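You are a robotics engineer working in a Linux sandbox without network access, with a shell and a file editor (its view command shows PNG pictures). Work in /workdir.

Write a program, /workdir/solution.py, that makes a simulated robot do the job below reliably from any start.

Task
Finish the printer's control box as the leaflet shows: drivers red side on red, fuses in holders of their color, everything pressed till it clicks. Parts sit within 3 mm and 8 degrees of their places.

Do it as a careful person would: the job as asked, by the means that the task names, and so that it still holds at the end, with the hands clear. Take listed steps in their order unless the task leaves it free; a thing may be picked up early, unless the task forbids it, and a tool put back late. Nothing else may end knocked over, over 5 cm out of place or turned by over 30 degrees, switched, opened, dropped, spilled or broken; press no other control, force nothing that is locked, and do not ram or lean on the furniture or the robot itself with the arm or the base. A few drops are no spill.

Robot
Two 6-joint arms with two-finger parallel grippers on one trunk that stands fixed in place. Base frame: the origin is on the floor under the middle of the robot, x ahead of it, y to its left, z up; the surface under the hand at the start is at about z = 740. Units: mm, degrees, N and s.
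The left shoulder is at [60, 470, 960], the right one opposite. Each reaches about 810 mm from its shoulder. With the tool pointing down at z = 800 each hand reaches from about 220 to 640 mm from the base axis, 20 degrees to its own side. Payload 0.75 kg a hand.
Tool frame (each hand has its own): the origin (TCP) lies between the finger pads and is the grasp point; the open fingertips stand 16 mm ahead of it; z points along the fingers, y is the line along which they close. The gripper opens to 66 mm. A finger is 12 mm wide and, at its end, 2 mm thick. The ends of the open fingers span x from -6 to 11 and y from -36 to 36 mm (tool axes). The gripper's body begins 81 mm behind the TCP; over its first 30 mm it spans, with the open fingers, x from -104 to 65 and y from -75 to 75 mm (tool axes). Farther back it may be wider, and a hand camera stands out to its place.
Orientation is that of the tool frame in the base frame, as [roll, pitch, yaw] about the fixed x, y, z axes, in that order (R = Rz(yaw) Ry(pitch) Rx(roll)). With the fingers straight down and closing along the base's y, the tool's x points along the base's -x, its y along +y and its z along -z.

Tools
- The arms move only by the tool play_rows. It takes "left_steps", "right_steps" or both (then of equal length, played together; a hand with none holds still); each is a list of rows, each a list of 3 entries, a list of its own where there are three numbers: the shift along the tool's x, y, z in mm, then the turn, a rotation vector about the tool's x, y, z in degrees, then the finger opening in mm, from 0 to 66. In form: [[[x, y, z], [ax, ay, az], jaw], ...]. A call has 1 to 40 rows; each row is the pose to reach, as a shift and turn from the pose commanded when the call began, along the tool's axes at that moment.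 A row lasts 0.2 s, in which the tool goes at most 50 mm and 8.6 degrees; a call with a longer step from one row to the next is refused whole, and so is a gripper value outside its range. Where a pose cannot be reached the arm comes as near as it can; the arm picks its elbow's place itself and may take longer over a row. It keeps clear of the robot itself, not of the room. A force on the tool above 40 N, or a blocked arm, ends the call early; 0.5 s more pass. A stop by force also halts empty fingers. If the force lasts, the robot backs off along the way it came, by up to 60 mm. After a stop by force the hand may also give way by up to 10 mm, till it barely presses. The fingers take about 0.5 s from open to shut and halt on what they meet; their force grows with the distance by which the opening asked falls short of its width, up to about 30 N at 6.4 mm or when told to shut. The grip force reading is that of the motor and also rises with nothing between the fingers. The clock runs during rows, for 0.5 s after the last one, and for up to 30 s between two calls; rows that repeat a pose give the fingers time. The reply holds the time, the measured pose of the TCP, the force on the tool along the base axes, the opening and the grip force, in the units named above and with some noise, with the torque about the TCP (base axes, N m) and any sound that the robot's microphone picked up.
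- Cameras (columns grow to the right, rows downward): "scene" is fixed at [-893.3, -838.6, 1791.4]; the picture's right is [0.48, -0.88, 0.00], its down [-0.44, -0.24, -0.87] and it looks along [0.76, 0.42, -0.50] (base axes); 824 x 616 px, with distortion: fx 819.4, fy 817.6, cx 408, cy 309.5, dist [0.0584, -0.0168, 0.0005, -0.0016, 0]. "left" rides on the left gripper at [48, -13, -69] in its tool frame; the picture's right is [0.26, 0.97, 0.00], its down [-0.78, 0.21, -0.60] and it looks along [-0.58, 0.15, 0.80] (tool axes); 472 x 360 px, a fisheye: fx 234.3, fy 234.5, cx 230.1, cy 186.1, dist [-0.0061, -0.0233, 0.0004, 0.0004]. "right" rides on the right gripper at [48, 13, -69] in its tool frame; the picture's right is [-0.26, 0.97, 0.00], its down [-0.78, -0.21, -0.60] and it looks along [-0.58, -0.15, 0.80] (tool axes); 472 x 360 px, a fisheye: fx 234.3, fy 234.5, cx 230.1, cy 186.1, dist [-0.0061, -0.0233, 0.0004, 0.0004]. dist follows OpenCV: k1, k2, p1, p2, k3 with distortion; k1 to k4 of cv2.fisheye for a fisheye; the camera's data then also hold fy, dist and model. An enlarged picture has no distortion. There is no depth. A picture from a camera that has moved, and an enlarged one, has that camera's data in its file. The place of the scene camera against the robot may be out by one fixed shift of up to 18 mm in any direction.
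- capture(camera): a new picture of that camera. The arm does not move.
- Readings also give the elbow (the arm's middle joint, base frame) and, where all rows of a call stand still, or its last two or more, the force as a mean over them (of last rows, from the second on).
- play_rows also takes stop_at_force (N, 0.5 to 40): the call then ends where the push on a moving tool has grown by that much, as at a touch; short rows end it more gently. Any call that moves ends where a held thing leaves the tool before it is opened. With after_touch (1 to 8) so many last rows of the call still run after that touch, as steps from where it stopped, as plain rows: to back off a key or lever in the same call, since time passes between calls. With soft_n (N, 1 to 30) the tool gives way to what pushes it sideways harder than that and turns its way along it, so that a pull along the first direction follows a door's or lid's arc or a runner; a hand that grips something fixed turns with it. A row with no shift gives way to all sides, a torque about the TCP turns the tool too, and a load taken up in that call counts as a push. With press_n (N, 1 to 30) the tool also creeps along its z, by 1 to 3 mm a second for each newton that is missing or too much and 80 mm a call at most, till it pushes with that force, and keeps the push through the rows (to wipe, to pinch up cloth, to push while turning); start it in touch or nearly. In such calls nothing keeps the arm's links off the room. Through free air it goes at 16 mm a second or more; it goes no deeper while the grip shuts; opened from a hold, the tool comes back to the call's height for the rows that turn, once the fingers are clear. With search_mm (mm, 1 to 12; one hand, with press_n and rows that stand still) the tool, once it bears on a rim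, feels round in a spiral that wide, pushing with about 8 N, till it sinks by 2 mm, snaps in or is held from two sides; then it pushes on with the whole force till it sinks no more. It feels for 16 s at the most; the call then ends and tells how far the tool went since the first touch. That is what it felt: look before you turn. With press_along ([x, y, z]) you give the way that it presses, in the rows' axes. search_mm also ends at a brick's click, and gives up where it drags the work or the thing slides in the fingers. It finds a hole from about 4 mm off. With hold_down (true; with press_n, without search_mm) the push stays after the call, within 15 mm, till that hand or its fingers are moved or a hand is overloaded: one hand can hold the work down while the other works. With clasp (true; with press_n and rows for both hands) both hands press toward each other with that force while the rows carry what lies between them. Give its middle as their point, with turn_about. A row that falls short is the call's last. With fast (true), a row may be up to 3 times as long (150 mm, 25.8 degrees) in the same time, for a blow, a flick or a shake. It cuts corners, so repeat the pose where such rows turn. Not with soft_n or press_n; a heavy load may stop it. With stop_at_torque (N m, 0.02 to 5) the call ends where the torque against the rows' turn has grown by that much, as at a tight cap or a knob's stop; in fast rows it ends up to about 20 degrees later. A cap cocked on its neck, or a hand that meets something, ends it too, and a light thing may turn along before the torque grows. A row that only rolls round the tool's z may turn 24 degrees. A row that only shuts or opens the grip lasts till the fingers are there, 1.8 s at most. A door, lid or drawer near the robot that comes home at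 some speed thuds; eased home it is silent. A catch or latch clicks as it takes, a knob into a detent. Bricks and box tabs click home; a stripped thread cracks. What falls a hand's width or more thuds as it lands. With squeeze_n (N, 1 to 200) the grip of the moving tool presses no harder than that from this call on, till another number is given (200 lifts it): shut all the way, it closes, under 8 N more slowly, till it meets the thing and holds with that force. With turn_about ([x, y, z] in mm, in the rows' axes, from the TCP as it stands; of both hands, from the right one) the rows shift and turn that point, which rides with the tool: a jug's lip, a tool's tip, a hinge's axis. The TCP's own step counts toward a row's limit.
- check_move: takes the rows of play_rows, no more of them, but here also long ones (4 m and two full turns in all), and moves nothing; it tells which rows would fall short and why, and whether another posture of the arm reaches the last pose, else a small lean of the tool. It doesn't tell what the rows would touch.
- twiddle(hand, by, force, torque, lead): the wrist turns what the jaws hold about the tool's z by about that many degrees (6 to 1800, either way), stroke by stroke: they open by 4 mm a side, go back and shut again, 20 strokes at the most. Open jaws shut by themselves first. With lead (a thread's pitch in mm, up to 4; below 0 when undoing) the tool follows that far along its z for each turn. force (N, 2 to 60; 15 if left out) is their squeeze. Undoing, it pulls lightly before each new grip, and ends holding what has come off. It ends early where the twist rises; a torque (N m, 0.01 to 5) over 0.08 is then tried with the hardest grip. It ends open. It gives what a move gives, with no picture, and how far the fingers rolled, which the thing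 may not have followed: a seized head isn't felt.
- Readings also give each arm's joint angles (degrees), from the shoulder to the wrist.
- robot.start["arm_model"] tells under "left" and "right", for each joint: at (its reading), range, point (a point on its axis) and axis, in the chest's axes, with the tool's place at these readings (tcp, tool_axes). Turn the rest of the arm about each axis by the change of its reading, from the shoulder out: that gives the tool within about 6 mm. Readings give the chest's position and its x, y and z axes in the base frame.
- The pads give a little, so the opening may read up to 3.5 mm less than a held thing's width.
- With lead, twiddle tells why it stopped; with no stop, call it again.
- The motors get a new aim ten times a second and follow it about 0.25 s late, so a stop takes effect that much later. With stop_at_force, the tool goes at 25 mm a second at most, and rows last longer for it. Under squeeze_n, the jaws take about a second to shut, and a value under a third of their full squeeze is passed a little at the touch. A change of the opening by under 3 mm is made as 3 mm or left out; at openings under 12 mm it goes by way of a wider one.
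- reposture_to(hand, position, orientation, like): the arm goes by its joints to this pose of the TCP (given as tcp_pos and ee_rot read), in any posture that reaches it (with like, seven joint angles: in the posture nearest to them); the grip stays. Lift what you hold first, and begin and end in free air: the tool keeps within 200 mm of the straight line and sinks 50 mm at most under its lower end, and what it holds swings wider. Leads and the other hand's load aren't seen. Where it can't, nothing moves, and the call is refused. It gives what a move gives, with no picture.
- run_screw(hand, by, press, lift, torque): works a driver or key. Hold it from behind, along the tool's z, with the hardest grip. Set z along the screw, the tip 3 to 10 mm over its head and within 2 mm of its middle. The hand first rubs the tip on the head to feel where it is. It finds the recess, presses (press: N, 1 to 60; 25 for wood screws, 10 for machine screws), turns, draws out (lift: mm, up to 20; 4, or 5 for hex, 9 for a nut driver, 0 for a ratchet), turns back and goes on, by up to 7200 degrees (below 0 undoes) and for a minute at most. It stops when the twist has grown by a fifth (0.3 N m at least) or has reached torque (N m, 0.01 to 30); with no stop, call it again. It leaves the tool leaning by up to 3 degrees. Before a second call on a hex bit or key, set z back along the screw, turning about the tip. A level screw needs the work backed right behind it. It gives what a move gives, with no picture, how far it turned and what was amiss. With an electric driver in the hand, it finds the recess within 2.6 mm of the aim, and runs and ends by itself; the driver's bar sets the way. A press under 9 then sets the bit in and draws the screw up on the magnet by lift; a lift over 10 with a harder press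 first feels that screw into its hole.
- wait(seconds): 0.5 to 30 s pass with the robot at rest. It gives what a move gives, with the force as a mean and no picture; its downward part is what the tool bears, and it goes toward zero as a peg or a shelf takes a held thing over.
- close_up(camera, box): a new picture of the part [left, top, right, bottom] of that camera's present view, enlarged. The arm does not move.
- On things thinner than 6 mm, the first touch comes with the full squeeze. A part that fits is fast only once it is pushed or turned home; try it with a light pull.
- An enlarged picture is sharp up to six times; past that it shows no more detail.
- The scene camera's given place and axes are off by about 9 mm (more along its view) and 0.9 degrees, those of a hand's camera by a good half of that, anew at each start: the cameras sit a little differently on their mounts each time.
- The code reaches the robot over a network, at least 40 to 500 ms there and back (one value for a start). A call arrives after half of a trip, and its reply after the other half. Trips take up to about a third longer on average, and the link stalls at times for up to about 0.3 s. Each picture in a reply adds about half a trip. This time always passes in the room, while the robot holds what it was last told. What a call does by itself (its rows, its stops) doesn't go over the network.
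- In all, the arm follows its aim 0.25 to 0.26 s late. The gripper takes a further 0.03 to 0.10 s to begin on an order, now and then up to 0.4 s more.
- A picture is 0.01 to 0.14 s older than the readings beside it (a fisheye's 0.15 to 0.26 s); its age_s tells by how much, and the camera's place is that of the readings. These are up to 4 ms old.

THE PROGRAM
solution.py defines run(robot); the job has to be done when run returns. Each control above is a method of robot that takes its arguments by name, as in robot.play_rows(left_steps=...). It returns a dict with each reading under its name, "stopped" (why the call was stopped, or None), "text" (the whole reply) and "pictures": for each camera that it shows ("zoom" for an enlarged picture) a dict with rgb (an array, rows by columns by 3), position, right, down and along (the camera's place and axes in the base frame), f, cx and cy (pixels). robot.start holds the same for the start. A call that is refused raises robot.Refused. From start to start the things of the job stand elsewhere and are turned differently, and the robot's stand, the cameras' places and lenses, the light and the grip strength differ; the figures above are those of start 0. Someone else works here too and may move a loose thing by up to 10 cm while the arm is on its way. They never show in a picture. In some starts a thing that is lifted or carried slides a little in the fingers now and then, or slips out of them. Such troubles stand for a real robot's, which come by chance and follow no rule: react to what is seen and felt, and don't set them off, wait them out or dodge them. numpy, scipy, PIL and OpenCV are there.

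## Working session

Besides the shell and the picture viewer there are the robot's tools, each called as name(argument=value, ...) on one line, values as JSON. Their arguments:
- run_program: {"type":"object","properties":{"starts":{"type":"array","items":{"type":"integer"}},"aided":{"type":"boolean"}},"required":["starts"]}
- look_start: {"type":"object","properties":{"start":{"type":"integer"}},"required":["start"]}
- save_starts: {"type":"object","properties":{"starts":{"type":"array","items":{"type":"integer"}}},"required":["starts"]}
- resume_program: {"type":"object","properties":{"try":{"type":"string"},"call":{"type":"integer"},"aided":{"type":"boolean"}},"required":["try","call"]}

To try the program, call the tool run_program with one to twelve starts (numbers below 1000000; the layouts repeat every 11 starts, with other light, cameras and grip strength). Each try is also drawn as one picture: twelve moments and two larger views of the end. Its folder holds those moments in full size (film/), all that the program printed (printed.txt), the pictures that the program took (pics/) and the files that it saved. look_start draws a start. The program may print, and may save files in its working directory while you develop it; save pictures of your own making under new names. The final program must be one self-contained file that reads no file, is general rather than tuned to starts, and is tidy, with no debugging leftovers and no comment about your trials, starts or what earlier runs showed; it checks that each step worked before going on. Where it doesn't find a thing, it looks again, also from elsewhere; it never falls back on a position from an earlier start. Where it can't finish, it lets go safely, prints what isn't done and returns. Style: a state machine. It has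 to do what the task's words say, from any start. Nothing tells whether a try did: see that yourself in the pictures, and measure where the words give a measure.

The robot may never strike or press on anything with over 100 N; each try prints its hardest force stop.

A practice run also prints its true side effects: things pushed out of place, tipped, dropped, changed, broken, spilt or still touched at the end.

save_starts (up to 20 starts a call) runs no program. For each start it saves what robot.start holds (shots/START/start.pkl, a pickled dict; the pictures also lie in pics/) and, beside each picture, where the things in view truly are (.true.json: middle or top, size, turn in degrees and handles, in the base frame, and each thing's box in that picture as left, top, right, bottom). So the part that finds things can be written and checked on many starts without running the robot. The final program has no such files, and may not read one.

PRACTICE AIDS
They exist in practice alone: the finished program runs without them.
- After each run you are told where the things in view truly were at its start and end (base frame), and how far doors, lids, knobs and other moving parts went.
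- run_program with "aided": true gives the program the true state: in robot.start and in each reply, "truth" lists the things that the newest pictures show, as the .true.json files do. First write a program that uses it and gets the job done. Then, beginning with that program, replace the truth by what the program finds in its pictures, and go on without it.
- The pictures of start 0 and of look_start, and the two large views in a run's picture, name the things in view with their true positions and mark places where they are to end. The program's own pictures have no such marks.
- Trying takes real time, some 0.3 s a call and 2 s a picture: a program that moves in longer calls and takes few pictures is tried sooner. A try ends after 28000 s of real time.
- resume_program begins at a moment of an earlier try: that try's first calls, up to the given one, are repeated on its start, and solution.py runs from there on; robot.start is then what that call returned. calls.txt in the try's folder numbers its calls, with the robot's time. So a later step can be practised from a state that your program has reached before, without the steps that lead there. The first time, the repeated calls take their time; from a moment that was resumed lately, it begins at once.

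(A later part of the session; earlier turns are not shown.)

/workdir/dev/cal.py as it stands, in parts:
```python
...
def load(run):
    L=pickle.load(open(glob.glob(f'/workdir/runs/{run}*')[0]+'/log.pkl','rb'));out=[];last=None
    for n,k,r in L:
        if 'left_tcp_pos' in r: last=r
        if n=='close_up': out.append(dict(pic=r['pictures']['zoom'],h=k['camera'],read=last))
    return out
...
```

```bash
cd /workdir/dev; cat base.py kin.py vis.py
```

```text
import numpy as np, cv2, time, pickle, os
from scipy.spatial.transform import Rotation as Rot
np.set_printoptions(precision=2,suppress=True,linewidth=200)
def rv(v): return Rot.from_rotvec(np.radians(v)).as_matrix()
def vr(R): return np.degrees(Rot.from_matrix(R).as_rotvec())
def T(R=np.eye(3),p=(0,0,0)):
    M=np.eye(4);M[:3,:3]=R;M[:3,3]=p;return M
def inv(M): return T(M[:3,:3].T,-M[:3,:3].T@M[:3,3])
def eul(e): return Rot.from_euler('xyz',e,degrees=True).as_matrix()
def ele(R): return Rot.from_matrix(R).as_euler('xyz',degrees=True)
def down(yaw=0,tilt=0):
    # yaw: heading of tool -x; tilt>0: fingers point toward heading (camera side down)
    return rv([0,0,yaw])@rv([0,-tilt,0])@np.diag([-1.,1,-1])
class Bot:
    def __init__(s,robot):
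        s.r=robot;s.last=robot.start;s.log=[]
        s.cmd={h:s.pose(h) for h in('left','right')}
        s.jaw={h:s.last[h+'_grip_width'] for h in('left','right')}
    def pose(s,h): return T(eul(s.last[h+'_ee_rot']),s.last[h+'_tcp_pos'])
    def call(s,name,**k):
        r=getattr(s.r,name)(**k)
        if 'left_tcp_pos' in r: s.last=r
        s.log.append((name,k,r))
        return r
    def rows(s,h,G,jaw,v=30,w=6,hold=0):
        D=inv(s.cmd[h])@G;p=D[:3,3];a=vr(D[:3,:3])
        n=int(max(1,np.ceil(np.linalg.norm(p)/v),np.ceil(np.linalg.norm(a)/w)))
        R=[[(p*i/n).tolist(),(a*i/n).tolist(),float(jaw)] for i in range(1,n+1)]
        return R+[R[-1]]*hold
    def move(s,h,G,jaw=None,v=30,w=6,hold=0,**k):
        if jaw is not None: s.jaw[h]=jaw
        R=s.rows(h,G,s.jaw[h],v,w,hold)
        r=s.call('play_rows',**{h+'_steps':R},**k)
        s.cmd[h]=G.copy() if not r['stopped'] else s.pose(h)
        if r['stopped']: print('STOP',r['stopped'])
        return r
    def err(s,h,G):
        P=s.pose(h);return np.r_[P[:3,3]-G[:3,3],vr(P[:3,:3]@G[:3,:3].T)]
    def zoom(s,h,c=(230,186),z=3):
        w,hh=(472/z/2,360/z/2) if h!='scene' else (412/z,308/z)
        r=s.call('close_up',camera=h,box=[c[0]-w,c[1]-hh,c[0]+w,c[1]+hh]);return r['pictures']['zoom']
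    def save(s,name='log.pkl'): pickle.dump(s.log,open(name,'wb'))
def pix(pic,P):
    d=np.asarray(P,float)-pic['position'];v=np.stack([d@pic['right'],d@pic['down'],d@pic['along']],-1)
    if pic.get('model')=='fisheye':
        r=np.hypot(v[...,0],v[...,1]);th=np.arctan2(r,v[...,2]);k=pic['dist']
        td=th*(1+k[0]*th**2+k[1]*th**4+k[2]*th**6+k[3]*th**8);s=td/np.maximum(r,1e-9)
        return np.stack([pic['cx']+pic['f']*v[...,0]*s,pic['cy']+pic['fy']*v[...,1]*s],-1)
    return np.stack([pic['cx']+pic['f']*v[...,0]/v[...,2],pic['cy']+pic['f']*v[...,1]/v[...,2]],-1)
def camT(pic):
    R=np.stack([pic['right'],pic['down'],pic['along']],1);U,_,V=np.linalg.svd(R);return T(U@V,pic['position'])
def zoom_at(b,h,P,half):
    st=b.r.start;p=dict(st['pictures'][h])
    if h!='scene':
        C=b.pose(h)@inv(T(eul(st[h+'_ee_rot']),st[h+'_tcp_pos']))@camT(p)
        p.update(position=C[:3,3],right=C[:3,0],down=C[:3,1],along=C[:3,2])
    u=pix(p,P)
    H,W=p['rgb'].shape[:2];u=np.clip(u,half,[W-half,H-half]);r=b.call('close_up',camera=h,box=[float(x) for x in [u[0]-half,u[1]-half,u[0]+half,u[1]+half]]);return r['pictures']['zoom']
from base import *
class Kin:
    def __init__(s,start,h):
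        m=start['arm_model'][h];J=[0,1,3,4,5,6]
        c=np.array(start['chest position'],float)
        s.at=np.array(m['at'])[J];s.rng=np.array(m['range'])[J]
        s.pt=np.array(m['point'])[J]+[0,0,960];s.ax=np.array(m['axis'])[J];s.ax/=np.linalg.norm(s.ax,axis=1)[:,None]
        R=np.array(m['tool_axes']).T;U,_,V=np.linalg.svd(R)
        s.M=T(U@V,np.array(m['tcp'])+[0,0,960])
    def fk(s,q,jac=False):
        A=np.eye(4);ax=[];pt=[]
        for i in range(6):
            ax.append(A[:3,:3]@s.ax[i]);pt.append(A[:3,:3]@s.pt[i]+A[:3,3])
            R=rv(s.ax[i]*(q[i]-s.at[i]));A=A@T(R,s.pt[i]-R@s.pt[i])
        P=A@s.M
        if not jac: return P
        ax=np.array(ax);pt=np.array(pt)
        return P,np.r_[np.cross(ax,P[:3,3]-pt).T*np.pi/180,ax.T]
    def ik(s,G,q):
        q=np.array(q,float)
        for i in range(30):
            P,J=s.fk(q,True);e=np.r_[G[:3,3]-P[:3,3],vr(G[:3,:3]@P[:3,:3].T)]
            if np.abs(e).max()<1e-3: break
            d=np.linalg.solve(J.T@J+1e-4*np.eye(6),J.T@e);q+=d*min(1,20/np.abs(d).max())
        return q
def jq(r,h): return np.array(r[h+'_joint angles'])[[0,1,3,4,5,6]]
def pose(r,h): return T(eul(r[h+'_ee_rot']),r[h+'_tcp_pos'])
from base import *
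# colour: (brightness, red-green, yellow-blue) and how far each may stray
PAINT={'red':((75,130,70),(35,50,35)),'yellow':((140,35,150),(50,30,70)),'gold':((110,35,90),(70,30,60)),
 'green':((50,-55,10),(22,25,25)),'white':((185,0,5),(60,12,18)),'black':((22,0,0),(16,8,10)),
 'grey':((115,0,0),(75,12,16)),'teal':((90,-85,-45),(45,35,30)),'orange':((105,95,110),(50,45,55)),
 'navy':((35,-15,-40),(20,15,25)),'table':((115,-30,-55),(60,22,28)),'any':((100,0,0),(72,90,90)),'hidden':((0,0,0),(999,999,999))}
NAMES=list(PAINT);MEAN=np.array([PAINT[n][0] for n in NAMES],float);STRAY=np.array([PAINT[n][1] for n in NAMES],float)
_d=MEAN[:,None]-MEAN[None];SIGN=np.sign(_d)*(np.abs(_d)>np.hypot(STRAY[:,None],STRAY[None]))
HIDDEN=NAMES.index('hidden')
def block(x,y,z,colour):
    ring=[(x[0],y[0]),(x[1],y[0]),(x[1],y[1]),(x[0],y[1])]
    return np.array([[(*p,h) for p in ring] for h in z],float),colour
def post(cx,cy,w,d,z,colour): return block((cx-w/2,cx+w/2),(cy-d/2,cy+d/2),z,colour)
def drum(cx,cy,r,z,colour,n=24):
    a=np.arange(n)*2*np.pi/n;r=np.broadcast_to(r,2)
    return np.array([np.c_[cx+q*np.cos(a),cy+q*np.sin(a),np.full(n,h)] for q,h in zip(r,z)]),colour
def carry(M,P): return np.asarray(P,float)@M[:3,:3].T+M[:3,3]
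class Shape:
    def __init__(s,solids):
        N=[];O=[];first=[];paint=[];E=[];EF=[];smooth=[];s.solids=solids
        for (lo,hi),colour in solids:
            n=len(lo);k=len(N);first.append(k);mid=(lo.mean(0)+hi.mean(0))/2
            j=(np.arange(n)+1)%n
            nr=np.r_[np.cross(hi[j]-lo,hi-lo[j]),[np.cross(lo-lo.mean(0),lo[j]-lo.mean(0)).sum(0),np.cross(hi-hi.mean(0),hi[j]-hi.mean(0)).sum(0)]]
            at=np.r_[(lo+hi+lo[j]+hi[j])/4,[lo.mean(0),hi.mean(0)]]
            nr=nr/np.linalg.norm(nr,axis=1)[:,None];nr*=np.sign(((at-mid)*nr).sum(1))[:,None]
            N+=list(nr);O+=list((nr*at).sum(1));paint+=[NAMES.index(colour)]*(n+2)
            for i in range(n):
                E+=[(lo[i],lo[j[i]]),(hi[i],hi[j[i]]),(lo[i],hi[i])];EF+=[(k+i,k+n),(k+i,k+n+1),(k+i,k+(i-1)%n)];smooth+=[False,False,n>8]
        s.normal,s.offset,s.first,s.paint,s.edges,s.beside,s.smooth=map(np.array,(N,O,first,paint,E,EF,smooth))
        s.solid=np.repeat(np.arange(len(first)),np.diff(first+[len(N)]))
        s.corners=s.edges[:,0]
    def cast(s,eye,rays):
        """distance (in ray lengths) to the first face that each ray meets, and that face"""
        slope=(rays@s.normal.T).astype(np.float32);slope[np.abs(slope)<1e-9]=1e-9
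        t=(s.offset-s.normal@eye).astype(np.float32)/slope
        enter=np.where(slope<0,t,-np.inf)
        tin=np.maximum.reduceat(enter,s.first,1);tout=np.minimum.reduceat(np.where(slope>0,t,np.inf),s.first,1)
        tin[(tin>tout)|(tin<0)]=np.inf
        k=tin.argmin(1);d=tin[np.arange(len(k)),k]
        return d,np.where(s.solid==k[:,None],enter,-np.inf).argmax(1)
class View:
    def __init__(s,pic,cam=None,screen=None):
        """cam: camera pose in the working frame; screen: Shape in the working frame that hides things"""
        s.rgb=pic['rgb'];s.f=pic['f'];s.c=np.array([pic['cx'],pic['cy']])-0.5;s.cam=camT(pic) if cam is None else cam;s.screen=screen
        im=cv2.GaussianBlur(s.rgb.astype(np.float32),(0,0),0.8)
        s.lab=im@np.array([[1/3,1,.5],[1/3,-1,.5],[1/3,0,-1]],np.float32)
        s.size=np.array(im.shape[1::-1])
    def px(s,P): return s.c+s.f*P[...,:2]/np.maximum(P[...,2:],1e-3)
    def rays(s,u): return np.c_[(u-s.c)/s.f,np.ones(len(u))]
    def at(s,u):
        u=u.astype(np.float32);return cv2.remap(s.lab,u[...,0],u[...,1],cv2.INTER_LINEAR,borderMode=cv2.BORDER_REPLICATE)
def outline(shape,pose,v,ground='table',gap=5,most=900):
    """visible edge points of a posed shape: model point, picture normal, expected sign, weight"""
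    M=inv(v.cam)@pose;eye=inv(M)[:3,3]
    front=(shape.normal@eye>shape.offset)[shape.beside]
    ok=np.where(shape.smooth,front[:,0]!=front[:,1],front.any(1))&(shape.paint[shape.beside[:,0]]!=HIDDEN)
    ends=carry(M,shape.edges);ok&=(ends[...,2]>5).all(1)
    e=np.flatnonzero(ok);u=v.px(ends[e]);d=u[:,1]-u[:,0];L=np.linalg.norm(d,axis=1)+1e-9
    n=np.minimum(np.floor(L/gap+0.6),400).astype(int)
    i=np.repeat(np.arange(len(e)),n);t=(np.arange(n.sum())-np.repeat(np.cumsum(n)-n,n)+0.5)/n[i]
    P=shape.edges[e[i],0]*(1-t[:,None])+shape.edges[e[i],1]*t[:,None]
    C=carry(M,P);u=v.px(C);keep=np.flatnonzero(((u>4)&(u<v.size-5)).all(1))
    if len(keep)>2*most: keep=keep[np.linspace(0,len(keep)-1,2*most).astype(int)]
    i,t,P,C,u=i[keep],t[keep],P[keep],C[keep],u[keep]
    nrm=(d/L[:,None])[i][:,::-1]*[1,-1]
    if not len(i): return dict(P=P,n=nrm,sign=np.zeros((0,3)),w=t,e=i,t=t,paint=np.zeros((2,0),int))
    rays=v.rays(np.r_[u+nrm*0.8,u-nrm*0.8])
    z,face=shape.cast(eye,rays@M[:3,:3]);z=z.reshape(2,-1);face=face.reshape(2,-1)
    paint=np.where(np.isfinite(z),shape.paint[face],NAMES.index(ground))
    slack=0.25+5*C[:,2]/v.f
    own=(shape.solid[face]==shape.solid[shape.beside[e[i],0]])&np.isfinite(z)
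    seen=own.any(0)&(z.min(0)>C[:,2]-slack)&(paint!=HIDDEN).all(0)
    if v.screen is not None:
        zs,fs=v.screen.cast(v.cam[:3,3],rays@v.cam[:3,:3].T);zs=zs.reshape(2,-1)
        seen&=(zs>C[:,2]).all(0);paint=np.where(zs<z,NAMES.index('any'),paint)
    same=paint[0]==paint[1]
    seen&=~(same&((shape.normal[face[0]]*shape.normal[face[1]]).sum(1)>0.9))
    w=np.where(same,0.25,1.0)
    return dict(P=P[seen],n=nrm[seen],sign=SIGN[paint[0],paint[1]][seen],w=w[seen],e=e[i][seen],t=t[seen],paint=paint[:,seen])
def steps(o,pose,v,reach):
    """edge strength along the normal of each outline point"""
    u=v.px(carry(inv(v.cam)@pose,o['P']));s=np.arange(-reach-2,reach+3)
    at=u[:,None]+s[:,None]*o['n'][:,None];tan=o['n'][:,None,::-1]*[1.5,-1.5]
    F=(v.at(at)+v.at(at+tan)+v.at(at-tan))/3
    g=(F[:,2:]-F[:,:-2])*np.array([1,.8,.8],np.float32);sg=o['sign'][:,None]
    good=np.where(sg==0,0.6*np.abs(g),np.maximum(g*sg,0));bad=np.maximum(-g*sg,0)
    r=np.maximum(np.linalg.norm(good,axis=2)-1.5*np.linalg.norm(bad,axis=2),0)
    a,b,c=r[:,:-2],r[:,1:-1],r[:,2:]
    peak=(b>a)&(b>=c);where=s[2:-2]+np.where(peak,0.5*(a-c)/np.minimum(a-2*b+c,-1e-6),0)
    return u,where,np.where(peak,b**2/(b**2+9.0**2),0)
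def match(o,pose,v,sigma):
    u,where,q=steps(o,pose,v,int(np.ceil(2.5*sigma))+1)
    p=q*np.exp(-0.5*(where/sigma)**2);k=p.argmax(1);i=np.arange(len(k))
    return u,where[i,k],p[i,k]
def nudge(x): return T(rv(x[3:]),x[:3])
def offset(A,B):
    D=inv(A)@B;return np.r_[D[:3,3],vr(D[:3,:3])]
def fit(shape,pose,views,sigmas=(8,5,3,2,1.2),ground='table',prior=None,spread=(20,20,20,15,15,15),most=900,rounds=2):
    """refine pose; prior/spread: expected pose and its spread (mm, degrees) in its own axes"""
    prior=pose if prior is None else prior
    W0=np.diag(1/np.square(np.array(spread,float))) if np.ndim(spread)==1 else spread
    H=W0;shapes=shape if isinstance(shape,list) else [shape]*len(views)
    for sigma in sigmas:
        O=[outline(sh,pose,v,ground,most=most) for sh,v in zip(shapes,views)]
        for _ in range(rounds):
            H=W0.copy();g=-W0@offset(prior,pose)
            for o,v in zip(O,views):
                if not len(o['P']): continue
                u,d,p=match(o,pose,v,sigma)
                M=inv(v.cam)@pose;C=carry(M,o['P']);n=o['n']
                a=(np.c_[n,-(n*C[:,:2]).sum(1)/C[:,2]]*(v.f/C[:,2:]))@M[:3,:3]
                J=np.c_[a,np.cross(o['P'],a)*np.pi/180];w=o['w']*p/(4*sigma**2)
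                H+=J.T@(J*w[:,None]);g+=J.T@(w*d)
            pose=pose@nudge(np.linalg.solve(H,g))
    got=n=0
    for sh,v in zip(shapes,views):
        o=outline(sh,pose,v,ground,most=most)
        if len(o['P']): got+=(match(o,pose,v,max(1.2,sigmas[-1]))[2]*o['w']).sum();n+=o['w'].sum()
    return pose,got/(n+10),np.sqrt(np.diag(np.linalg.inv(H)))
def draw(shape,pose,v,ground='table',k=2,im=None):
    if im is None: im=cv2.resize((255*(v.rgb/255.)**.7).astype(np.uint8),None,fx=k,fy=k,interpolation=cv2.INTER_CUBIC)
    o=outline(shape,pose,v,ground,gap=3,most=3000)
    if len(o['P']):
        u,d,p=match(o,pose,v,1.2)
        for a,q in zip(u,p): cv2.circle(im,tuple(int(x) for x in np.round(((a+.5)*k-.5)*16)),14,(0,255,0) if q>.3 else (255,0,255),-1,cv2.LINE_AA,4)
    return im
def sheet(ims,cols,name='/tmp/m.png',size=None):
    if size: ims=[cv2.resize(i,None,fx=size/max(i.shape[:2]),fy=size/max(i.shape[:2]),interpolation=cv2.INTER_AREA) for i in ims]
    h=max(i.shape[0] for i in ims);w=max(i.shape[1] for i in ims);M=np.zeros((h*((len(ims)+cols-1)//cols),w*cols,3),np.uint8)
    for j,i in enumerate(ims): M[j//cols*h:j//cols*h+i.shape[0],j%cols*w:j%cols*w+i.shape[1]]=i
    cv2.imwrite(name,M[...,::-1])
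def unfish(pic,f=260,size=(640,520),c=None):
    c=np.array(size)/2 if c is None else np.array(c,float)
    X,Y=np.meshgrid((np.arange(size[0])+.5-c[0])/f,(np.arange(size[1])+.5-c[1])/f)
    u=(pix(pic,carry(camT(pic),np.stack([X,Y,np.ones_like(X)],-1)))-.5).astype(np.float32)
    q={k:v for k,v in pic.items() if k not in('model','dist')};q.update(f=f,cx=c[0],cy=c[1],rgb=cv2.remap(pic['rgb'],u[...,0],u[...,1],cv2.INTER_CUBIC));return q
def fingers(o,pad=0,colour='black'):
    S=[]
    for s in (1,-1):
        ring=lambda x0,x1,y0,y1,z:[(x0-pad,s*(o/2+y0-pad),z),(x1+pad,s*(o/2+y0-pad),z),(x1+pad,s*(o/2+y1+pad),z),(x0-pad,s*(o/2+y1+pad),z)]
        S.append((np.array([ring(-19.6,12.76,4.03,19.35,-40),ring(-5,5,-.06,1.6,pad)],float),colour))
        S.append((np.array([ring(-28,21,3,25,-76),ring(-20.6,13.8,3,20.4,-38)],float),'hidden'))
    return S
```

```bash
cd /workdir/dev; cat shapes.py hand.py; cat ../solution.py
```

```text
from vis import *
def driver():
    S=[post(-6.35,0,2.5,20.3,(0,2.5),'red'),post(6.35,0,2.5,20.3,(0,2.5),'black'),post(0,0,15.2,20.4,(2.5,4.1),'white'),
       post(-6.35,0,2.5,20.3,(4.1,4.5),'red'),post(6.35,0,2.5,20.3,(4.1,4.5),'black'),post(0,0,9,14,(4.65,6),'grey'),post(0,0,8,13.9,(6,17.05),'black')]
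    S+=[post(2*k,0,1,14,(6,17.1),'grey') for k in range(-2,3)]
    S+=[post(x,(k-3.5)*2.54,.6,.6,(-5.5,0),'gold') for x in(-6.35,6.35) for k in range(8)]
    return S
def fuse(c):
    return [post(0,0,4.9,18.4,(0,10.7),c),post(0,0,5.9,19.1,(10.7,12.6),c)]+[post(0,y,.65,5.4,(-6.6,0),'grey') for y in(-4.8,4.8)]
def board():
    S=[post(0,0,172,112,(0,38),'grey'),post(0,0,186,126,(38,41),'grey'),post(0,0,172.4,113,(41,46.9),'grey'),post(0,0,168,108,(46,47),'green')]
    for k in range(4):
        x=-63+28*k
        S+=[post(x-6.35,22,4.15,22.3,(47,55.24),'red'),post(x+6.35,22,4.15,22.3,(47,55.24),'black'),post(x,49.3,12.3,5.7,(47,51.5),'white')]
    S+=[post(47,22,8.8,22.76,(47,55.73),'red'),post(69,22,8.8,22.76,(47,55.73),'yellow'),post(-33,-31,53.6,23.6,(47,56.6),'black'),post(-33,-31,46.4,16.2,(56,56.7),'navy'),
        post(20,-32,16,16,(47,48.5),'black'),post(60,-31,11,11,(47,54),'grey'),drum(60,-31,3,(54,88),'grey',12)]
    return S
DRIVER=Shape(driver());FUSE={c:Shape(fuse(c)) for c in('red','yellow')};BOARD=Shape(board())
def cover(gy=3,gw=30,gl=70,H=38,top=56):
    S=[post(0,0,186,126,(0,H),'teal'),post(0,gy,gl,gw,(H,top),'teal'),post(-33,-31,48,19,(H-1,H+.1),'grey'),drum(60,-31,4.5,(H-1,H+.1),'black',16)]
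    return S+[post(7*k,gy,2.5,18,(top-1,top+.1),'black') for k in range(-4,5)]
COVER=Shape(cover())
def knob(): return [drum(0,0,(12.5,12.2),(0,17),'orange'),drum(0,0,(12.2,11.3),(17,18),'orange')]
KNOB=Shape(knob())
from shapes import *
from kin import *
TIP=T(p=(3.1,0,16.5))
def tr(x=0,y=0,z=0): return T(p=(x,y,z))
def rot(x=0,y=0,z=0): return T(rv([x,y,z]))
def blend(A,B,t):
    D=inv(A)@B;return A@T(rv(vr(D[:3,:3])*t),D[:3,3]*t)
class Link:
    def __init__(s,robot):
        s.r=robot;s.last=robot.start;s.log=[];s.n=0
        s.L=Hand(s,'left');s.R=Hand(s,'right')
    def call(s,name,**k):
        r=getattr(s.r,name)(**k);s.n+=1
        if 'left_tcp_pos' in r: s.last=r
        s.log.append((name,k,r))
        return r
    def mark(s,name):
        r,log=s.r,s.log;s.r=None;s.log=[]
        pickle.dump(s,open(f'/workdir/marks/{name}.pkl','wb'));s.r,s.log=r,log;print('MARK',name,s.n)
    def save(s): pickle.dump(s.log,open('log.pkl','wb'))
def resume(robot,name):
    s=pickle.load(open(f'/workdir/marks/{name}.pkl','rb'));s.r=robot;return s
class Hand:
    def __init__(s,link,side):
        st=link.r.start;s.link=link;s.side=side;s.kin=Kin(st,side);s.lens={k:v for k,v in st['pictures'][side].items()}
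        s.aim=s.at;s.jaw=s.width;s.cam=inv(s.at)@camT(s.lens)
        v=View(unfish(s.lens),s.cam);F=Shape(fingers(s.width))
        best=max((fit(F,tr(x,y),[v],(8,5,3,2,1.2),'any',spread=(8,8,8,.1,.1,.1)) for x in(-4,0,4) for y in(-4,0,4)),key=lambda f:f[1])
        s.cam=inv(best[0])@s.cam;print(side,'fingers',best[0][:3,3],round(best[1],2))
    @property
    def at(s): return pose(s.link.last,s.side)@TIP
    @property
    def width(s): return s.link.last[s.side+'_grip_width']
    @property
    def force(s): return np.array(s.link.last[s.side+'_wrist_force'])
    @property
    def q(s): return jq(s.link.last,s.side)
    def line(s,A,B,v=30,w=6):
        D=inv(A@inv(TIP))@B@inv(TIP);n=int(max(1,np.ceil(np.linalg.norm(D[:3,3])/v),np.ceil(np.linalg.norm(vr(D[:3,:3]))/w)))
        return [blend(A,B,i/n) for i in range(1,n+1)]
    def rows(s,path,jaw=None):
        if jaw is not None: s.jaw=jaw
        out=[]
        for G in path:
            D=TIP@inv(s.aim)@G@inv(TIP);out.append([D[:3,3].tolist(),vr(D[:3,:3]).tolist(),float(s.jaw)])
        return out
    def play(s,path,jaw=None,**k):
        for i in range(0,len(path),40):
            r=s.link.call('play_rows',**{s.side+'_steps':s.rows(path[i:i+40],jaw)},**k)
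            s.aim=path[i:i+40][-1]
            if 'out of reach' in r['text']: raise Exception([l for l in r['text'].split('\n') if 'reach' in l])
            if r['stopped']: print('STOP',s.side,r['stopped']);s.aim=s.at;break
        return r
    def move(s,G,jaw=None,v=30,w=6,hold=0,**k): return s.play(s.line(s.aim,G,v,w)+[G]*hold,jaw,**k)
    def grip(s,jaw,hold=3,**k): return s.play([s.aim]*hold,jaw,**k)
    def jump(s,G,like=None):
        P=G@inv(TIP);k={} if like is None else dict(like=[float(x) for x in np.insert(like,2,0)])
        r=s.link.call('reposture_to',hand=s.side,position=P[:3,3].tolist(),orientation=ele(P[:3,:3]).tolist(),**k);s.aim=G;return r
    def view(s,P,radius,screen=True):
        """close-up round the point P (tip frame)"""
        p=dict(s.lens);p.update(position=s.cam[:3,3],right=s.cam[:3,0],down=s.cam[:3,1],along=s.cam[:3,2])
        u=pix(p,np.array(P,float));half=float(np.clip(234*radius/np.linalg.norm(P-s.cam[:3,3]),30,175))
        u=np.clip(u,half,[472-half,360-half])
        r=s.link.call('close_up',camera=s.side,box=[float(x) for x in [u[0]-half,u[1]-half,u[0]+half,u[1]+half]])
        return View(r['pictures']['zoom'],s.cam,Shape(fingers(s.width,1.0)) if screen else None)
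def show(r,h): return {k.replace(h+'_',''):v for k,v in r.items() if k.startswith(h) and 'elbow' not in k and 'joint' not in k or k not in('text','truth','pictures','chest position','chest axes') and not k.startswith(('left','right'))}
def snap(name,*items):
    v=items[0][2];im=None
    for sh,p,v in items: im=draw(sh,p,v,im=im)
    cv2.imwrite(name+'.png',im[...,::-1])
def rest(shape,R):
    M=T(R);M[2,3]=-carry(M,shape.corners)[:,2].min();return M
LIE=rest(DRIVER,rv([0,-103.6,0]));FLAT=rest(FUSE['red'],rv([0,-88,0]))
def find(h,shape,guess,radius,name=None,centre=(0,0,5),wide=False,ground='table'):
    """guess in reading frame -> pose in the tip frame"""
    X=inv(h.at)@guess;v=h.view(carry(X,centre),radius)
    if wide:
        px=v.f/np.linalg.norm(X[:3,3]-h.cam[:3,3]);c=[]
        for dx in np.arange(-wide,wide+1,5):
            for dy in np.arange(-wide,wide+1,5):
                G=inv(h.at)@tr(dx,dy)@guess;c.append(fit(shape,G,[v],(12,7),ground,most=150,rounds=1,spread=(10,10,10,5,5,5)))
        c.sort(key=lambda f:-f[1]);X=max((fit(shape,f[0],[v],ground=ground) for f in c[:5]),key=lambda f:f[1])[0]
        X,sc,sd=fit(shape,X,[v],(2,1.2),ground)
    else: X,sc,sd=max((fit(shape,tr(*d)@X,[v],(12,8,5,3,2,1.2),ground) for d in[(0,0,0),(2,0,0),(-2,0,0),(0,2,0),(0,-2,0),(0,0,3),(0,0,-3)]),key=lambda f:f[1])
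    if name: snap(name,(shape,X,v))
    print(name,'score %.2f'%sc,'sd',sd,'X',X[:3,3],ele(X[:3,:3]))
    return X
def settle(h,G,tol=1.0,tries=3,**k):
    for i in range(tries):
        h.move(T(G[:3,:3]@h.at[:3,:3].T@h.aim[:3,:3],h.aim[:3,3]+G[:3,3]-h.at[:3,3]),**k)
        e=offset(G,h.at)
        if np.abs(e).max()<tol: break
    return e
def swing(h,G,like,jaw=None):
    K=h.kin;q0=K.ik(h.aim@inv(TIP),h.q);q1=K.ik(G@inv(TIP),like);q1[5]=(q1[5]+180)%360-180;n=2
    while True:
        P=[K.fk(q0+(q1-q0)*i/n) for i in range(n+1)];d=np.array([offset(a,b) for a,b in zip(P,P[1:])])
        if np.linalg.norm(d[:,:3],axis=1).max()<40 and np.linalg.norm(d[:,3:],axis=1).max()<8: break
        n+=1
    r=h.play([p@TIP for p in P[1:]],jaw);print('swing',n,q1,h.q,'lowest',min((p@TIP)[2,3] for p in P));return r
def moved(S,M): return [(carry(M,r),c) for r,c in S]
def descend(h,G,up=30,n=6,**k):
    K=h.kin;q=K.ik(G@inv(TIP),h.q);u=K.ik(tr(z=up)@G@inv(TIP),q);fk=lambda q:K.fk(q)@TIP
    return h.play(h.line(h.aim,fk(u),v=20)+[fk(u)]*2+[fk(u+[1,0,0,1.5,0,2])]*3+[fk(u)]*2+[fk(u+(q-u)*j/n) for j in range(1,n+1)],**k)
STIFF=np.array([43,265,227,10.9,37,10.4])
def loaded(h,A,F):
    """aim that adds the force F (on the work) to the aim A"""
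    q=h.kin.ik(A@inv(TIP),h.q);P,J=h.kin.fk(h.kin.ik(h.at@inv(TIP),h.q),True);r=(P@TIP)[:3,3]-P[:3,3]
    tau=(J[:3].T@F*180/np.pi+J[3:].T@np.cross(r,F))/1000
    return h.kin.fk(q+np.degrees(tau/STIFF))@TIP
def findbox(h,B,rad,name,wide=0,at=(0,0,50),extra=[]):
    v=h.view(carry(inv(h.at)@B,at),rad)
    if extra: v.screen=Shape(fingers(h.width,1)+extra)
    c=[fit(BOARD,inv(h.at)@tr(x,y)@B,[v],(16,12,8,5,3,2,1.2),most=400) for x in np.arange(-wide,wide+1,8) for y in np.arange(-wide,wide+1,8)]
    X,sc,sd=max(c,key=lambda f:f[1]);snap(name,(BOARD,X,v));print(name,'%.2f'%sc,sd,(h.at@X)[:3,3],ele((h.at@X)[:3,:3]))
    return h.at@X
import sys; sys.path.insert(0,'/workdir/dev')
from hand import *
def run(robot):
    k=resume(robot,'coverheld');L,R=k.L,k.R;B=k.B
    g=tr(0,2.5,41)@rot(x=180)
    X=find(R,COVER,R.at@inv(g),100,'g0',centre=(0,0,38))
    R.move(tr(z=40)@R.aim)
    swing(R,B@tr(z=130)@inv(X),[48,30,70,0,80,120])
    settle(R,B@tr(z=70)@inv(X),tol=2)
    hd=np.degrees(np.arctan2(B[1,3]-470,B[0,3]-60));G=T(down(hd,50),B[:3,3]+[0,0,60])@tr(30,0,-200)
    swing(L,G,[60,20,100,0,0,0],jaw=66)
    k.B,k.X=B,X
    def look(Bl,Cl,name,wide):
        v=L.view(carry(inv(L.at)@Bl,(0,0,60)),135);o=[(x,y,z) for x in np.arange(-wide,wide+1,10) for y in np.arange(-wide,wide+1,10) for z in(0,)]
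        Xc,sc,sd=max((fit(COVER,inv(L.at)@tr(*d)@Cl,[v],(16,12,8,5,3,2,1.2),'any',most=400) for d in o),key=lambda f:f[1]);print('cover %.2f'%sc,sd)
        w=View(dict(rgb=v.rgb,f=v.f,cx=v.c[0]+.5,cy=v.c[1]+.5),v.cam,Shape(fingers(66,1)+moved(cover()[:2],Xc)))
        Xb,sc,sd=max((fit(BOARD,tr(*d)@Xc@inv(Cl)@Bl,[w],(12,8,5,3,2,1.2),most=400) for d in [(0,0,0),(4,0,0),(-4,0,0),(0,4,0),(0,-4,0)]),key=lambda f:f[1]);print('box %.2f'%sc,sd,'rel',offset(Xb,Xc),'odo',offset(B,R.at@X))
        snap(name,(COVER,Xc,v),(BOARD,Xb,w));return L.at@Xb,L.at@Xc
    Bl,Cl=look(B,R.at@X,'g1',20)
    for i in range(3):
        want=R.at@X@inv(Cl)@Bl@tr(z=55)@inv(X);A=R.at@X
        settle(R,want,tol=.7);Bl,Cl=look(Bl,Cl@inv(A)@R.at@X,'g%d'%(i+2),0)
    k.mark('coverover')
    n=(R.at@X)[:3,2]
    print(show(R.move(tr(*(-22*n))@R.aim,v=3),'right'));Bl,Cl=look(Bl,Bl@tr(z=43),'g5',0);A=R.aim
    for f in(5,10,15,20,25,30):
        r=R.move(loaded(R,A,-f*n),v=3);print(f,show(r,'right'))
        if 'heard' in r: break
    Bl,Cl=look(Bl,Bl@tr(z=41),'g6',0)
    R.move(A,v=10);R.grip(46);R.move(tr(z=80)@R.aim);k.B=R.at
    k.mark('covered')
    k.save()
```

View /workdir/start0/pics/000_scene.png

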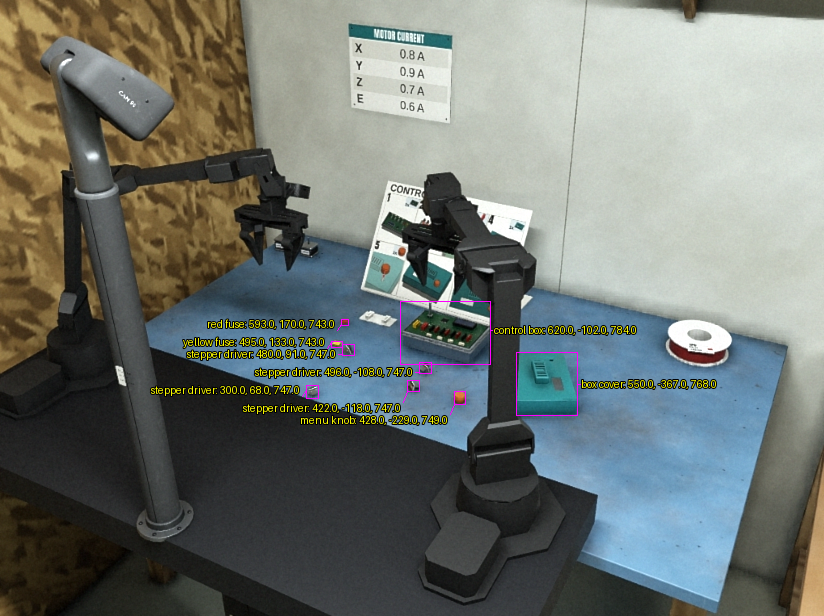

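```bash
cd /workdir; ls runs marks shots/1 shots/1/pics; cat runs/024_start1/calls.txt | tail -30; cat runs/025_start1/printed.txt | head -40; python3 -c "
import json;d=json.load(open('shots/1/pics/000_scene.true.json'));print(json.dumps(d)[:3500])"
```

```text
marks:
around.pkl
boxgrip.pkl
covered.pkl
coverheld.pkl
coverover.pkl
dragged.pkl
fused.pkl
given.pkl
given2.pkl
held.pkl
hover.pkl
hover2.pkl
in.pkl
meet.pkl
meet2.pkl
one.pkl
pre.pkl

runs:
002_start1
003_start1
004_start1
005_start1
006_start1
007_start2
009_start7
010_start1
011_start1
012_start1
013_start1
014_start1
015_start1
016_start1
017_start1
018_start1
019_start1
020_start1
021_start1
022_start1
023_start1
024_start1
025_start1

shots/1:
pics
start.pkl

shots/1/pics:
000_left.json
000_left.png
000_left.true.json
000_right.json
000_right.png
000_right.true.json
000_scene.json
000_scene.png
000_scene.true.json
213 316.8 s play_rows
214 319.2 s play_rows
215 321.4 s play_rows
216 322.5 s play_rows
217 324.1 s play_rows
218 325.2 s play_rows
219 326.2 s play_rows
220 327.2 s play_rows
221 327.5 s close_up
222 329.3 s play_rows
223 330.3 s play_rows
224 331.4 s play_rows
225 331.7 s close_up
226 333.4 s play_rows
227 334.4 s play_rows
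228 335.4 s play_rows
229 337.2 s play_rows
230 339.9 s play_rows
231 340.9 s play_rows
232 341.9 s play_rows
233 342.2 s close_up
234 343.9 s play_rows
235 344.9 s play_rows
236 346.0 s play_rows
237 346.3 s close_up
238 348.1 s play_rows
239 349.1 s play_rows
240 350.1 s play_rows
241 351.9 s play_rows
242 354.6 s play_rows
g0 score 0.11 sd [0.62 1.04 1.28 1.33 1.11 0.78] X [ 0.29  2.48 42.21] [-170.54    4.72    0.26]
swing 11 [ 55.09  21.63  86.65 -10.05  66.4  131.58] [ 55.3  19.4  82.3 -10.9  72.3 130.6] lowest 910.2109877069385
swing 6 [ 61.46   6.14 127.16   0.04  -3.25  -0.09] [ 61.3   6.7 128.2  -3.1  -3.5   2.9] lowest 904.7667438519503
cover 0.36 [0.94 0.85 0.52 0.39 0.33 0.48]
box 0.29 [2.59 1.12 4.16 0.68 2.28 0.83] rel [25.43  6.27 84.92  2.5   7.   -4.23] odo [-0.41 -1.36 69.6  -0.21 -0.24 -0.42]
cover 0.27 [1.79 1.8  1.19 0.68 0.54 1.03]
box 0.32 [3.27 1.01 5.03 0.77 2.   0.47] rel [ 9.88 -4.92 54.67 -4.96  0.67 -0.01] odo [-20.73 -10.15  36.44  -2.56  -7.36   4.03]
cover 0.35 [2.01 1.53 1.06 0.61 0.67 0.87]
box 0.33 [2.46 2.93 3.57 1.61 1.16 1.88] rel [15.04 -0.96 48.71  3.34 -6.26 -4.38] odo [-29.62  -6.42  35.68   2.53  -8.02   4.64]
cover 0.29 [1.31 0.88 0.82 0.61 0.36 0.59]
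box 0.43 [2.18 3.92 4.04 2.38 1.06 2.23] rel [-1.13 -7.4  56.93 -2.02 -1.85  3.01] odo [-45.76  -8.26  41.48  -1.54  -1.96   9.06]
MARK coverover 261
{'stopped': None, 'time_s': 380.1, 'tcp_pos': [379.4, -142.1, 825.7], 'ee_rot': [167.0, 1.6, 116.0], 'wrist_force': [0.7, 0.4, 2.3], 'torque': [-0.06, 0.08, 0.0], 'grip_width': 0.0, 'gripper_force': 19.9}
cover 0.26 [1.1  0.79 0.86 0.72 0.43 0.54]
box 0.37 [2.06 2.23 2.91 1.18 1.05 1.24] rel [  1.57 -12.75  56.09  -5.58   9.24   6.39] odo [-41.45 -12.59  30.27  -2.6   -2.55   9.41]
5 {'stopped': None, 'time_s': 382.2, 'tcp_pos': [376.8, -144.2, 819.8], 'ee_rot': [167.8, 1.9, 115.9], 'wrist_force': [0.8, 0.2, 3.0], 'torque': [0.06, -0.02, 0.07], 'grip_width': 0.0, 'gripper_force': 20.3}
10 {'stopped': None, 'time_s': 383.7, 'tcp_pos': [371.9, -146.4, 814.3], 'ee_rot': [168.9, 1.7, 115.6], 'wrist_force': [0.6, 0.7, 2.2], 'torque': [0.02, -0.05, -0.04], 'grip_width': 0.0, 'gripper_force': 20.4}
15 {'stopped': None, 'time_s': 385.1, 'tcp_pos': [367.8, -149.9, 808.6], 'ee_rot': [170.0, 2.2, 115.5], 'wrist_force': [-0.2, -1.3, 1.3], 'torque': [0.02, -0.09, 0.05], 'grip_width': 0.0, 'gripper_force': 20.1}
20 {'stopped': None, 'time_s': 386.5, 'tcp_pos': [367.2, -149.4, 807.5], 'ee_rot': [169.9, 1.9, 115.3], 'wrist_force': [1.3, -0.9, 6.7], 'torque': [0.08, -0.13, 0.08], 'grip_width': 0.0, 'gripper_force': 19.9}
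25 {'stopped': None, 'time_s': 387.9, 'tcp_pos': [367.1, -149.5, 807.4], 'ee_rot': [170.0, 1.8, 115.0], 'wrist_force': [1.8, -1.4, 7.3], 'torque': [0.16, -0.16, -0.06], 'grip_width': 0.0, 'gripper_force': 20.7}
30 {'stopped': None, 'time_s': 389.3, 'tcp_pos': [367.2, -149.4, 807.2], 'ee_rot': [170.0, 1.6, 114.7], 'wrist_force': [5.4, 2.9, 14.1], 'torque': [0.0, 0.08, -0.02], 'grip_width': 0.0, 'gripper_force': 20.1}
cover 0.29 [1.26 0.87 0.65 0.52 0.41 0.59]
box 0.36 [2.21 0.96 2.24 0.74 0.78 0.58] rel [ 0.38 -7.63 38.63 -1.98  0.48  3.57] odo [-45.83   4.31  11.28   0.35  -2.32   7.93]
MARK covered 273
{"time_s": 0.0, "things": [{"name": "control box", "centre": [394.0, -30.0, 784.0], "size": [186.0, 126.0, 88.0], "yaw": 90.0, "tilt": 0, "foot_top_z": [740.0, 828.0], "box": [351, 325, 459, 435]}, {"name": "stepper driver", "centre": [464.0, 196.0, 747.0], "size": [16.0, 20.0, 22.0], "yaw": -76.0, "tilt": 104, "foot_top_z": [737.0, 757.0], "box": [399, 302, 414, 316]}, {"name": "stepper driver", "centre": [473.0, 131.0, 747.0], "size": [16.0, 20.0, 22.0], "yaw": 112.0, "tilt": 104, "foot_top_z": [737.0, 757.0], "box": [414, 322, 430, 334]}, {"name": "stepper driver", "centre": [674.0, 122.0, 747.0], "size": [16.0, 20.0, 22.0], "yaw": 80.0, "tilt": 104, "foot_top_z": [737.0, 757.0], "box": [524, 308, 537, 318]}, {"name": "stepper driver", "centre": [533.0, -23.0, 747.0], "size": [16.0, 20.0, 22.0], "yaw": -67.0, "tilt": 104, "foot_top_z": [737.0, 757.0], "box": [475, 364, 492, 381]}, {"name": "red fuse", "centre": [533.0, -72.0, 743.0], "size": [6.0, 19.0, 19.0], "yaw": -3.0, "tilt": 88, "foot_top_z": [739.0, 746.0], "box": [486, 389, 502, 400]}, {"name": "yellow fuse", "centre": [295.0, 82.0, 743.0], "size": [6.0, 19.0, 19.0], "yaw": -165.0, "tilt": 88, "foot_top_z": [739.0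, 746.0], "box": [321, 357, 335, 368]}, {"name": "box cover", "centre": [557.0, -237.0, 768.0], "size": [186.0, 126.0, 56.0], "yaw": -174.0, "tilt": 0, "foot_top_z": [740.0, 796.0], "box": [473, 401, 637, 513]}, {"name": "menu knob", "centre": [536.0, 97.0, 749.0], "size": [25.0, 25.0, 18.0], "yaw": 33.0, "tilt": 0, "foot_top_z": [740.0, 758.0], "box": [454, 324, 469, 340]}, {"name": "fuse rack", "centre": [647.0, 205.0, 746.0], "size": [90.0, 40.0, 12.0], "yaw": -90.0, "tilt": 0, "foot_top_z": [740.0, 752.0], "box": [481, 280, 518, 309]}]}
```

```bash
cd /workdir
python3 -c "
import pickle,numpy as np
np.set_printoptions(precision=3,suppress=True,linewidth=200)
for n in (1,2):
  s=pickle.load(open(f'shots/{n}/start.pkl','rb'))
  print(s['chest position'],s['chest axes'])
  for h in ('left','right'):
    m=s['arm_model'][h]
    for k,v in m.items(): print(h,k,np.array(v).tolist())
    print(s[h+'_tcp_pos'],s[h+'_ee_rot'],s[h+'_joint angles'])
print(s.keys(), s['pictures']['left'].keys())
"; ls runs/007_start2/pics | head -40
```

```text
[-0.1, -0.1, 960.0] [[1.0, -0.0004, 0.0], [0.0004, 1.0, 0.0], [0.0, 0.0, 1.0]]
left at [42.87, 16.96, 0.0, 80.26, 0.08, 84.12, 42.72]
left range [[-175.0, 175.0], [-104.0, 70.0], [0.0, 0.0], [2.0, 178.0], [-175.0, 175.0], [-105.0, 126.0], [-175.0, 175.0]]
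left point [[60.0, 470.0, -48.0], [60.0, 470.0, 0.0], [60.0, 470.0, 0.0], [165.9, 371.7, 269.6], [311.3, 236.7, 244.4], [384.0, 169.2, 231.9], [382.1, 170.8, 127.2]]
left axis [[0.0, 0.0, -1.0], [0.6804, 0.7329, 0.0], [0.0, 0.0, 0.0], [0.6804, 0.7329, 0.0], [-0.7271, 0.675, 0.1257], [0.6802, 0.733, -0.0014], [0.0181, -0.0148, 0.9997]]
left slides [False, False, False, False, False, False, False]
left tcp [380.5, 172.2, 32.2]
left tool_axes [[-0.9998, 0.0015, 0.0173], [0.0018, 0.9999, 0.0148], [-0.0173, 0.0148, -0.9997]]
[380.5, 172.1, 992.2] [179.2, -1.0, 179.9] [42.9, 17.0, 0.0, 80.3, 0.1, 84.1, 42.7]
right at [53.92, 25.66, 0.0, 64.48, 0.05, 91.19, 53.54]
right range [[-175.0, 175.0], [-104.0, 70.0], [0.0, 0.0], [2.0, 178.0], [-175.0, 175.0], [-105.0, 126.0], [-175.0, 175.0]]
right point [[60.0, -470.0, -48.1], [60.0, -470.0, 0.0], [60.0, -470.0, 0.0], [168.1, -321.6, 244.6], [285.9, -160.0, 244.1], [344.8, -79.2, 243.9], [343.3, -81.1, 139.1]]
right axis [[0.0, 0.0, 1.0], [-0.8082, 0.5889, 0.0], [0.0, 0.0, 0.0], [-0.8082, 0.5889, 0.0], [0.5889, 0.8082, -0.0026], [-0.8082, 0.5889, 0.0008], [-0.0144, -0.0183, -0.9997]]
right slides [False, False, False, False, False, False, False]
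right tcp [342.0, -82.8, 44.2]
right tool_axes [[-0.9999, -0.0058, 0.0137], [-0.0061, 0.9998, -0.0182], [-0.0136, -0.0183, -0.9997]]
[342.0, -83.0, 1004.1] [-179.0, -0.8, -179.7] [53.9, 25.7, 0.0, 64.5, 0.0, 91.2, 53.5]
[0.1, -0.0, 960.2] [[1.0, -0.0004, 0.0], [0.0004, 1.0, 0.0], [0.0, 0.0, 1.0]]
left at [38.6, -0.66, 0.0, 94.16, 0.03, 87.72, 38.41]
left range [[-175.0, 175.0], [-104.0, 70.0], [0.0, 0.0], [2.0, 178.0], [-175.0, 175.0], [-105.0, 126.0], [-175.0, 175.0]]
left point [[60.0, 470.0, -48.0], [60.0, 470.0, 0.0], [60.0, 470.0, 0.0], [103.8, 435.0, 300.7], [259.8, 310.5, 288.5], [337.8, 248.2, 282.4], [336.1, 249.5, 177.6]]
left axis [[0.0, 0.0, -1.0], [0.6239, 0.7815, 0.0], [0.0, 0.0, 0.0], [0.6239, 0.7815, 0.0], [-0.78, 0.6228, 0.0611], [0.6239, 0.7815, -0.0005], [0.017, -0.0129, 0.9998]]
left slides [False, False, False, False, False, False, False]
left tcp [334.5, 250.8, 82.7]
left tool_axes [[-0.9999, 0.0025, 0.0162], [0.0028, 0.9999, 0.0128], [-0.0162, 0.0129, -0.9998]]
[334.7, 250.7, 1042.7] [179.3, -0.9, 179.8] [38.6, -0.7, 0.0, 94.2, 0.0, 87.7, 38.4]
right at [54.57, 28.83, 0.0, 60.24, 0.09, 92.34, 54.13]
right range [[-175.0, 175.0], [-104.0, 70.0], [0.0, 0.0], [2.0, 178.0], [-175.0, 175.0], [-105.0, 126.0], [-175.0, 175.0]]
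right point [[60.0, -470.0, -48.1], [60.0, -470.0, 0.0], [60.0, -470.0, 0.0], [174.1, -309.6, 234.1], [290.1, -146.7, 237.3], [348.0, -65.2, 238.9], [346.4, -67.2, 134.2]]
right axis [[0.0, 0.0, 1.0], [-0.8148, 0.5798, 0.0], [0.0, 0.0, 0.0], [-0.8148, 0.5798, 0.0], [0.5797, 0.8147, 0.0162], [-0.8148, 0.5797, 0.0016], [-0.0156, -0.0191, -0.9997]]
right slides [False, False, False, False, False, False, False]
right tcp [345.0, -69.0, 39.3]
right tool_axes [[-0.9999, -0.0068, 0.0149], [-0.0071, 0.9998, -0.019], [-0.0148, -0.0191, -0.9997]]
[344.9, -69.3, 999.4] [-178.9, -0.9, -179.6] [54.6, 28.8, 0.0, 60.2, 0.1, 92.3, 54.1]
dict_keys(['stopped', 'text', 'time_s', 'left_tcp_pos', 'left_ee_rot', 'left_wrist_force', 'left_torque', 'left_grip_width', 'left_gripper_force', 'left_joint angles', 'left_elbow', 'right_tcp_pos', 'right_ee_rot', 'right_wrist_force', 'right_torque', 'right_grip_width', 'right_gripper_force', 'right_joint angles', 'right_elbow', 'chest position', 'chest axes', 'head pan, tilt', 'pictures', 'arm_model']) dict_keys(['position', 'right', 'down', 'along', 'f', 'cx', 'cy', 'fy', 'dist', 'model', 'age_s', 'rgb'])
000_left.json
000_left.png
000_right.json
000_right.png
000_scene.json
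000_scene.png
005_zoom.json
005_zoom.png
006_zoom.json
006_zoom.png
007_zoom.json
007_zoom.png
009_zoom.json
009_zoom.png
010_zoom.json
010_zoom.png
011_zoom.json
011_zoom.png
013_zoom.json
013_zoom.png
014_zoom.json
014_zoom.png
015_zoom.json
015_zoom.png
018_zoom.json
018_zoom.png
019_zoom.json
019_zoom.png
020_zoom.json
020_zoom.png
022_zoom.json
022_zoom.png
023_zoom.json
023_zoom.png
024_zoom.json
024_zoom.png
030_zoom.json
030_zoom.png
031_zoom.json
031_zoom.png
```

```bash
cd /workdir; python3 - <<'E'
import pickle,glob,json
seen=set()
for f in sorted(glob.glob('runs/*/log.pkl')):
    try: L=pickle.load(open(f,'rb'))
    except Exception as e: continue
    for n,k,r in L:
        t=r['text'].split('\n')[0]
        import re
        key=(n,re.sub(r'[-\d.]+','',t)[:110])
        if key not in seen:
            seen.add(key);print(f[5:8],n,'|',t[:420],'|',[x for x in r if not x.startswith(('left','right','chest'))])
print({json.load(open(f'shots/{n}/pics/000_scene.true.json'))['things'][0]['foot_top_z'][0] for n in range(31)})
E
grep -h -i "reach" runs/*/printed.txt | sort | uniq | cut -c1-400 | head
```

```text
004 play_rows | time_s: 1.9 | ['stopped', 'text', 'time_s', 'truth', 'pictures']
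004 wait | time_s: 5.5 | ['stopped', 'text', 'time_s', 'truth', 'pictures']
004 capture | taken | ['stopped', 'text', 'taken', 'truth', 'pictures']
004 close_up | 0.65 times; it has an f, cx and cy of its own | ['stopped', 'text', '0.65 times; it has an f, cx and cy of its own', 'truth', 'pictures']
009 reposture_to | time_s: 190.4 | ['stopped', 'text', 'time_s', 'truth', 'pictures']
009 check_move | right hand would fall short: row 2 (row 2: joint 2 at its end (1 is at the shoulder); short by 139.0 mm and 0.0 degrees; no clear posture reaches the last pose from here) | ['stopped', 'text', 'truth', 'pictures']
015 check_move | every row is in reach | ['stopped', 'text', 'every row is in reach', 'truth', 'pictures']
{740.0}
{'stopped': None, 'text': 'every row is in reach', 'every row is in reach': '', 'truth': [{'name': 'control box', 'centre': [397.0, -31.0, 784.0], 'size': [186.0, 126.0, 88.0], 'yaw': 87.0, 'tilt': 0, 'foot_top_z': [740.0, 828.0]}, {'name': 'stepper driver', 'centre': [464.0, 196.0, 747.0], 'size': [16.0, 20.0, 22.0], 'yaw': -76.0, 'tilt': 104, 'foot_top_z': [737.0, 757.0]}, {'name': 'stepper driv
{'stopped': None, 'text': 'right hand would fall short: row 2 (row 2: joint 2 at its end (1 is at the shoulder); short by 139.0 mm and 0.0 degrees; no clear posture reaches the last pose from here)', 'right hand would fall short': 'row 2 (row 2: joint 2 at its end (1 is at the shoulder); short by 139.0 mm and 0.0 degrees; no clear posture reaches the last pose from here)', 'truth': [{'name': 'cont
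```

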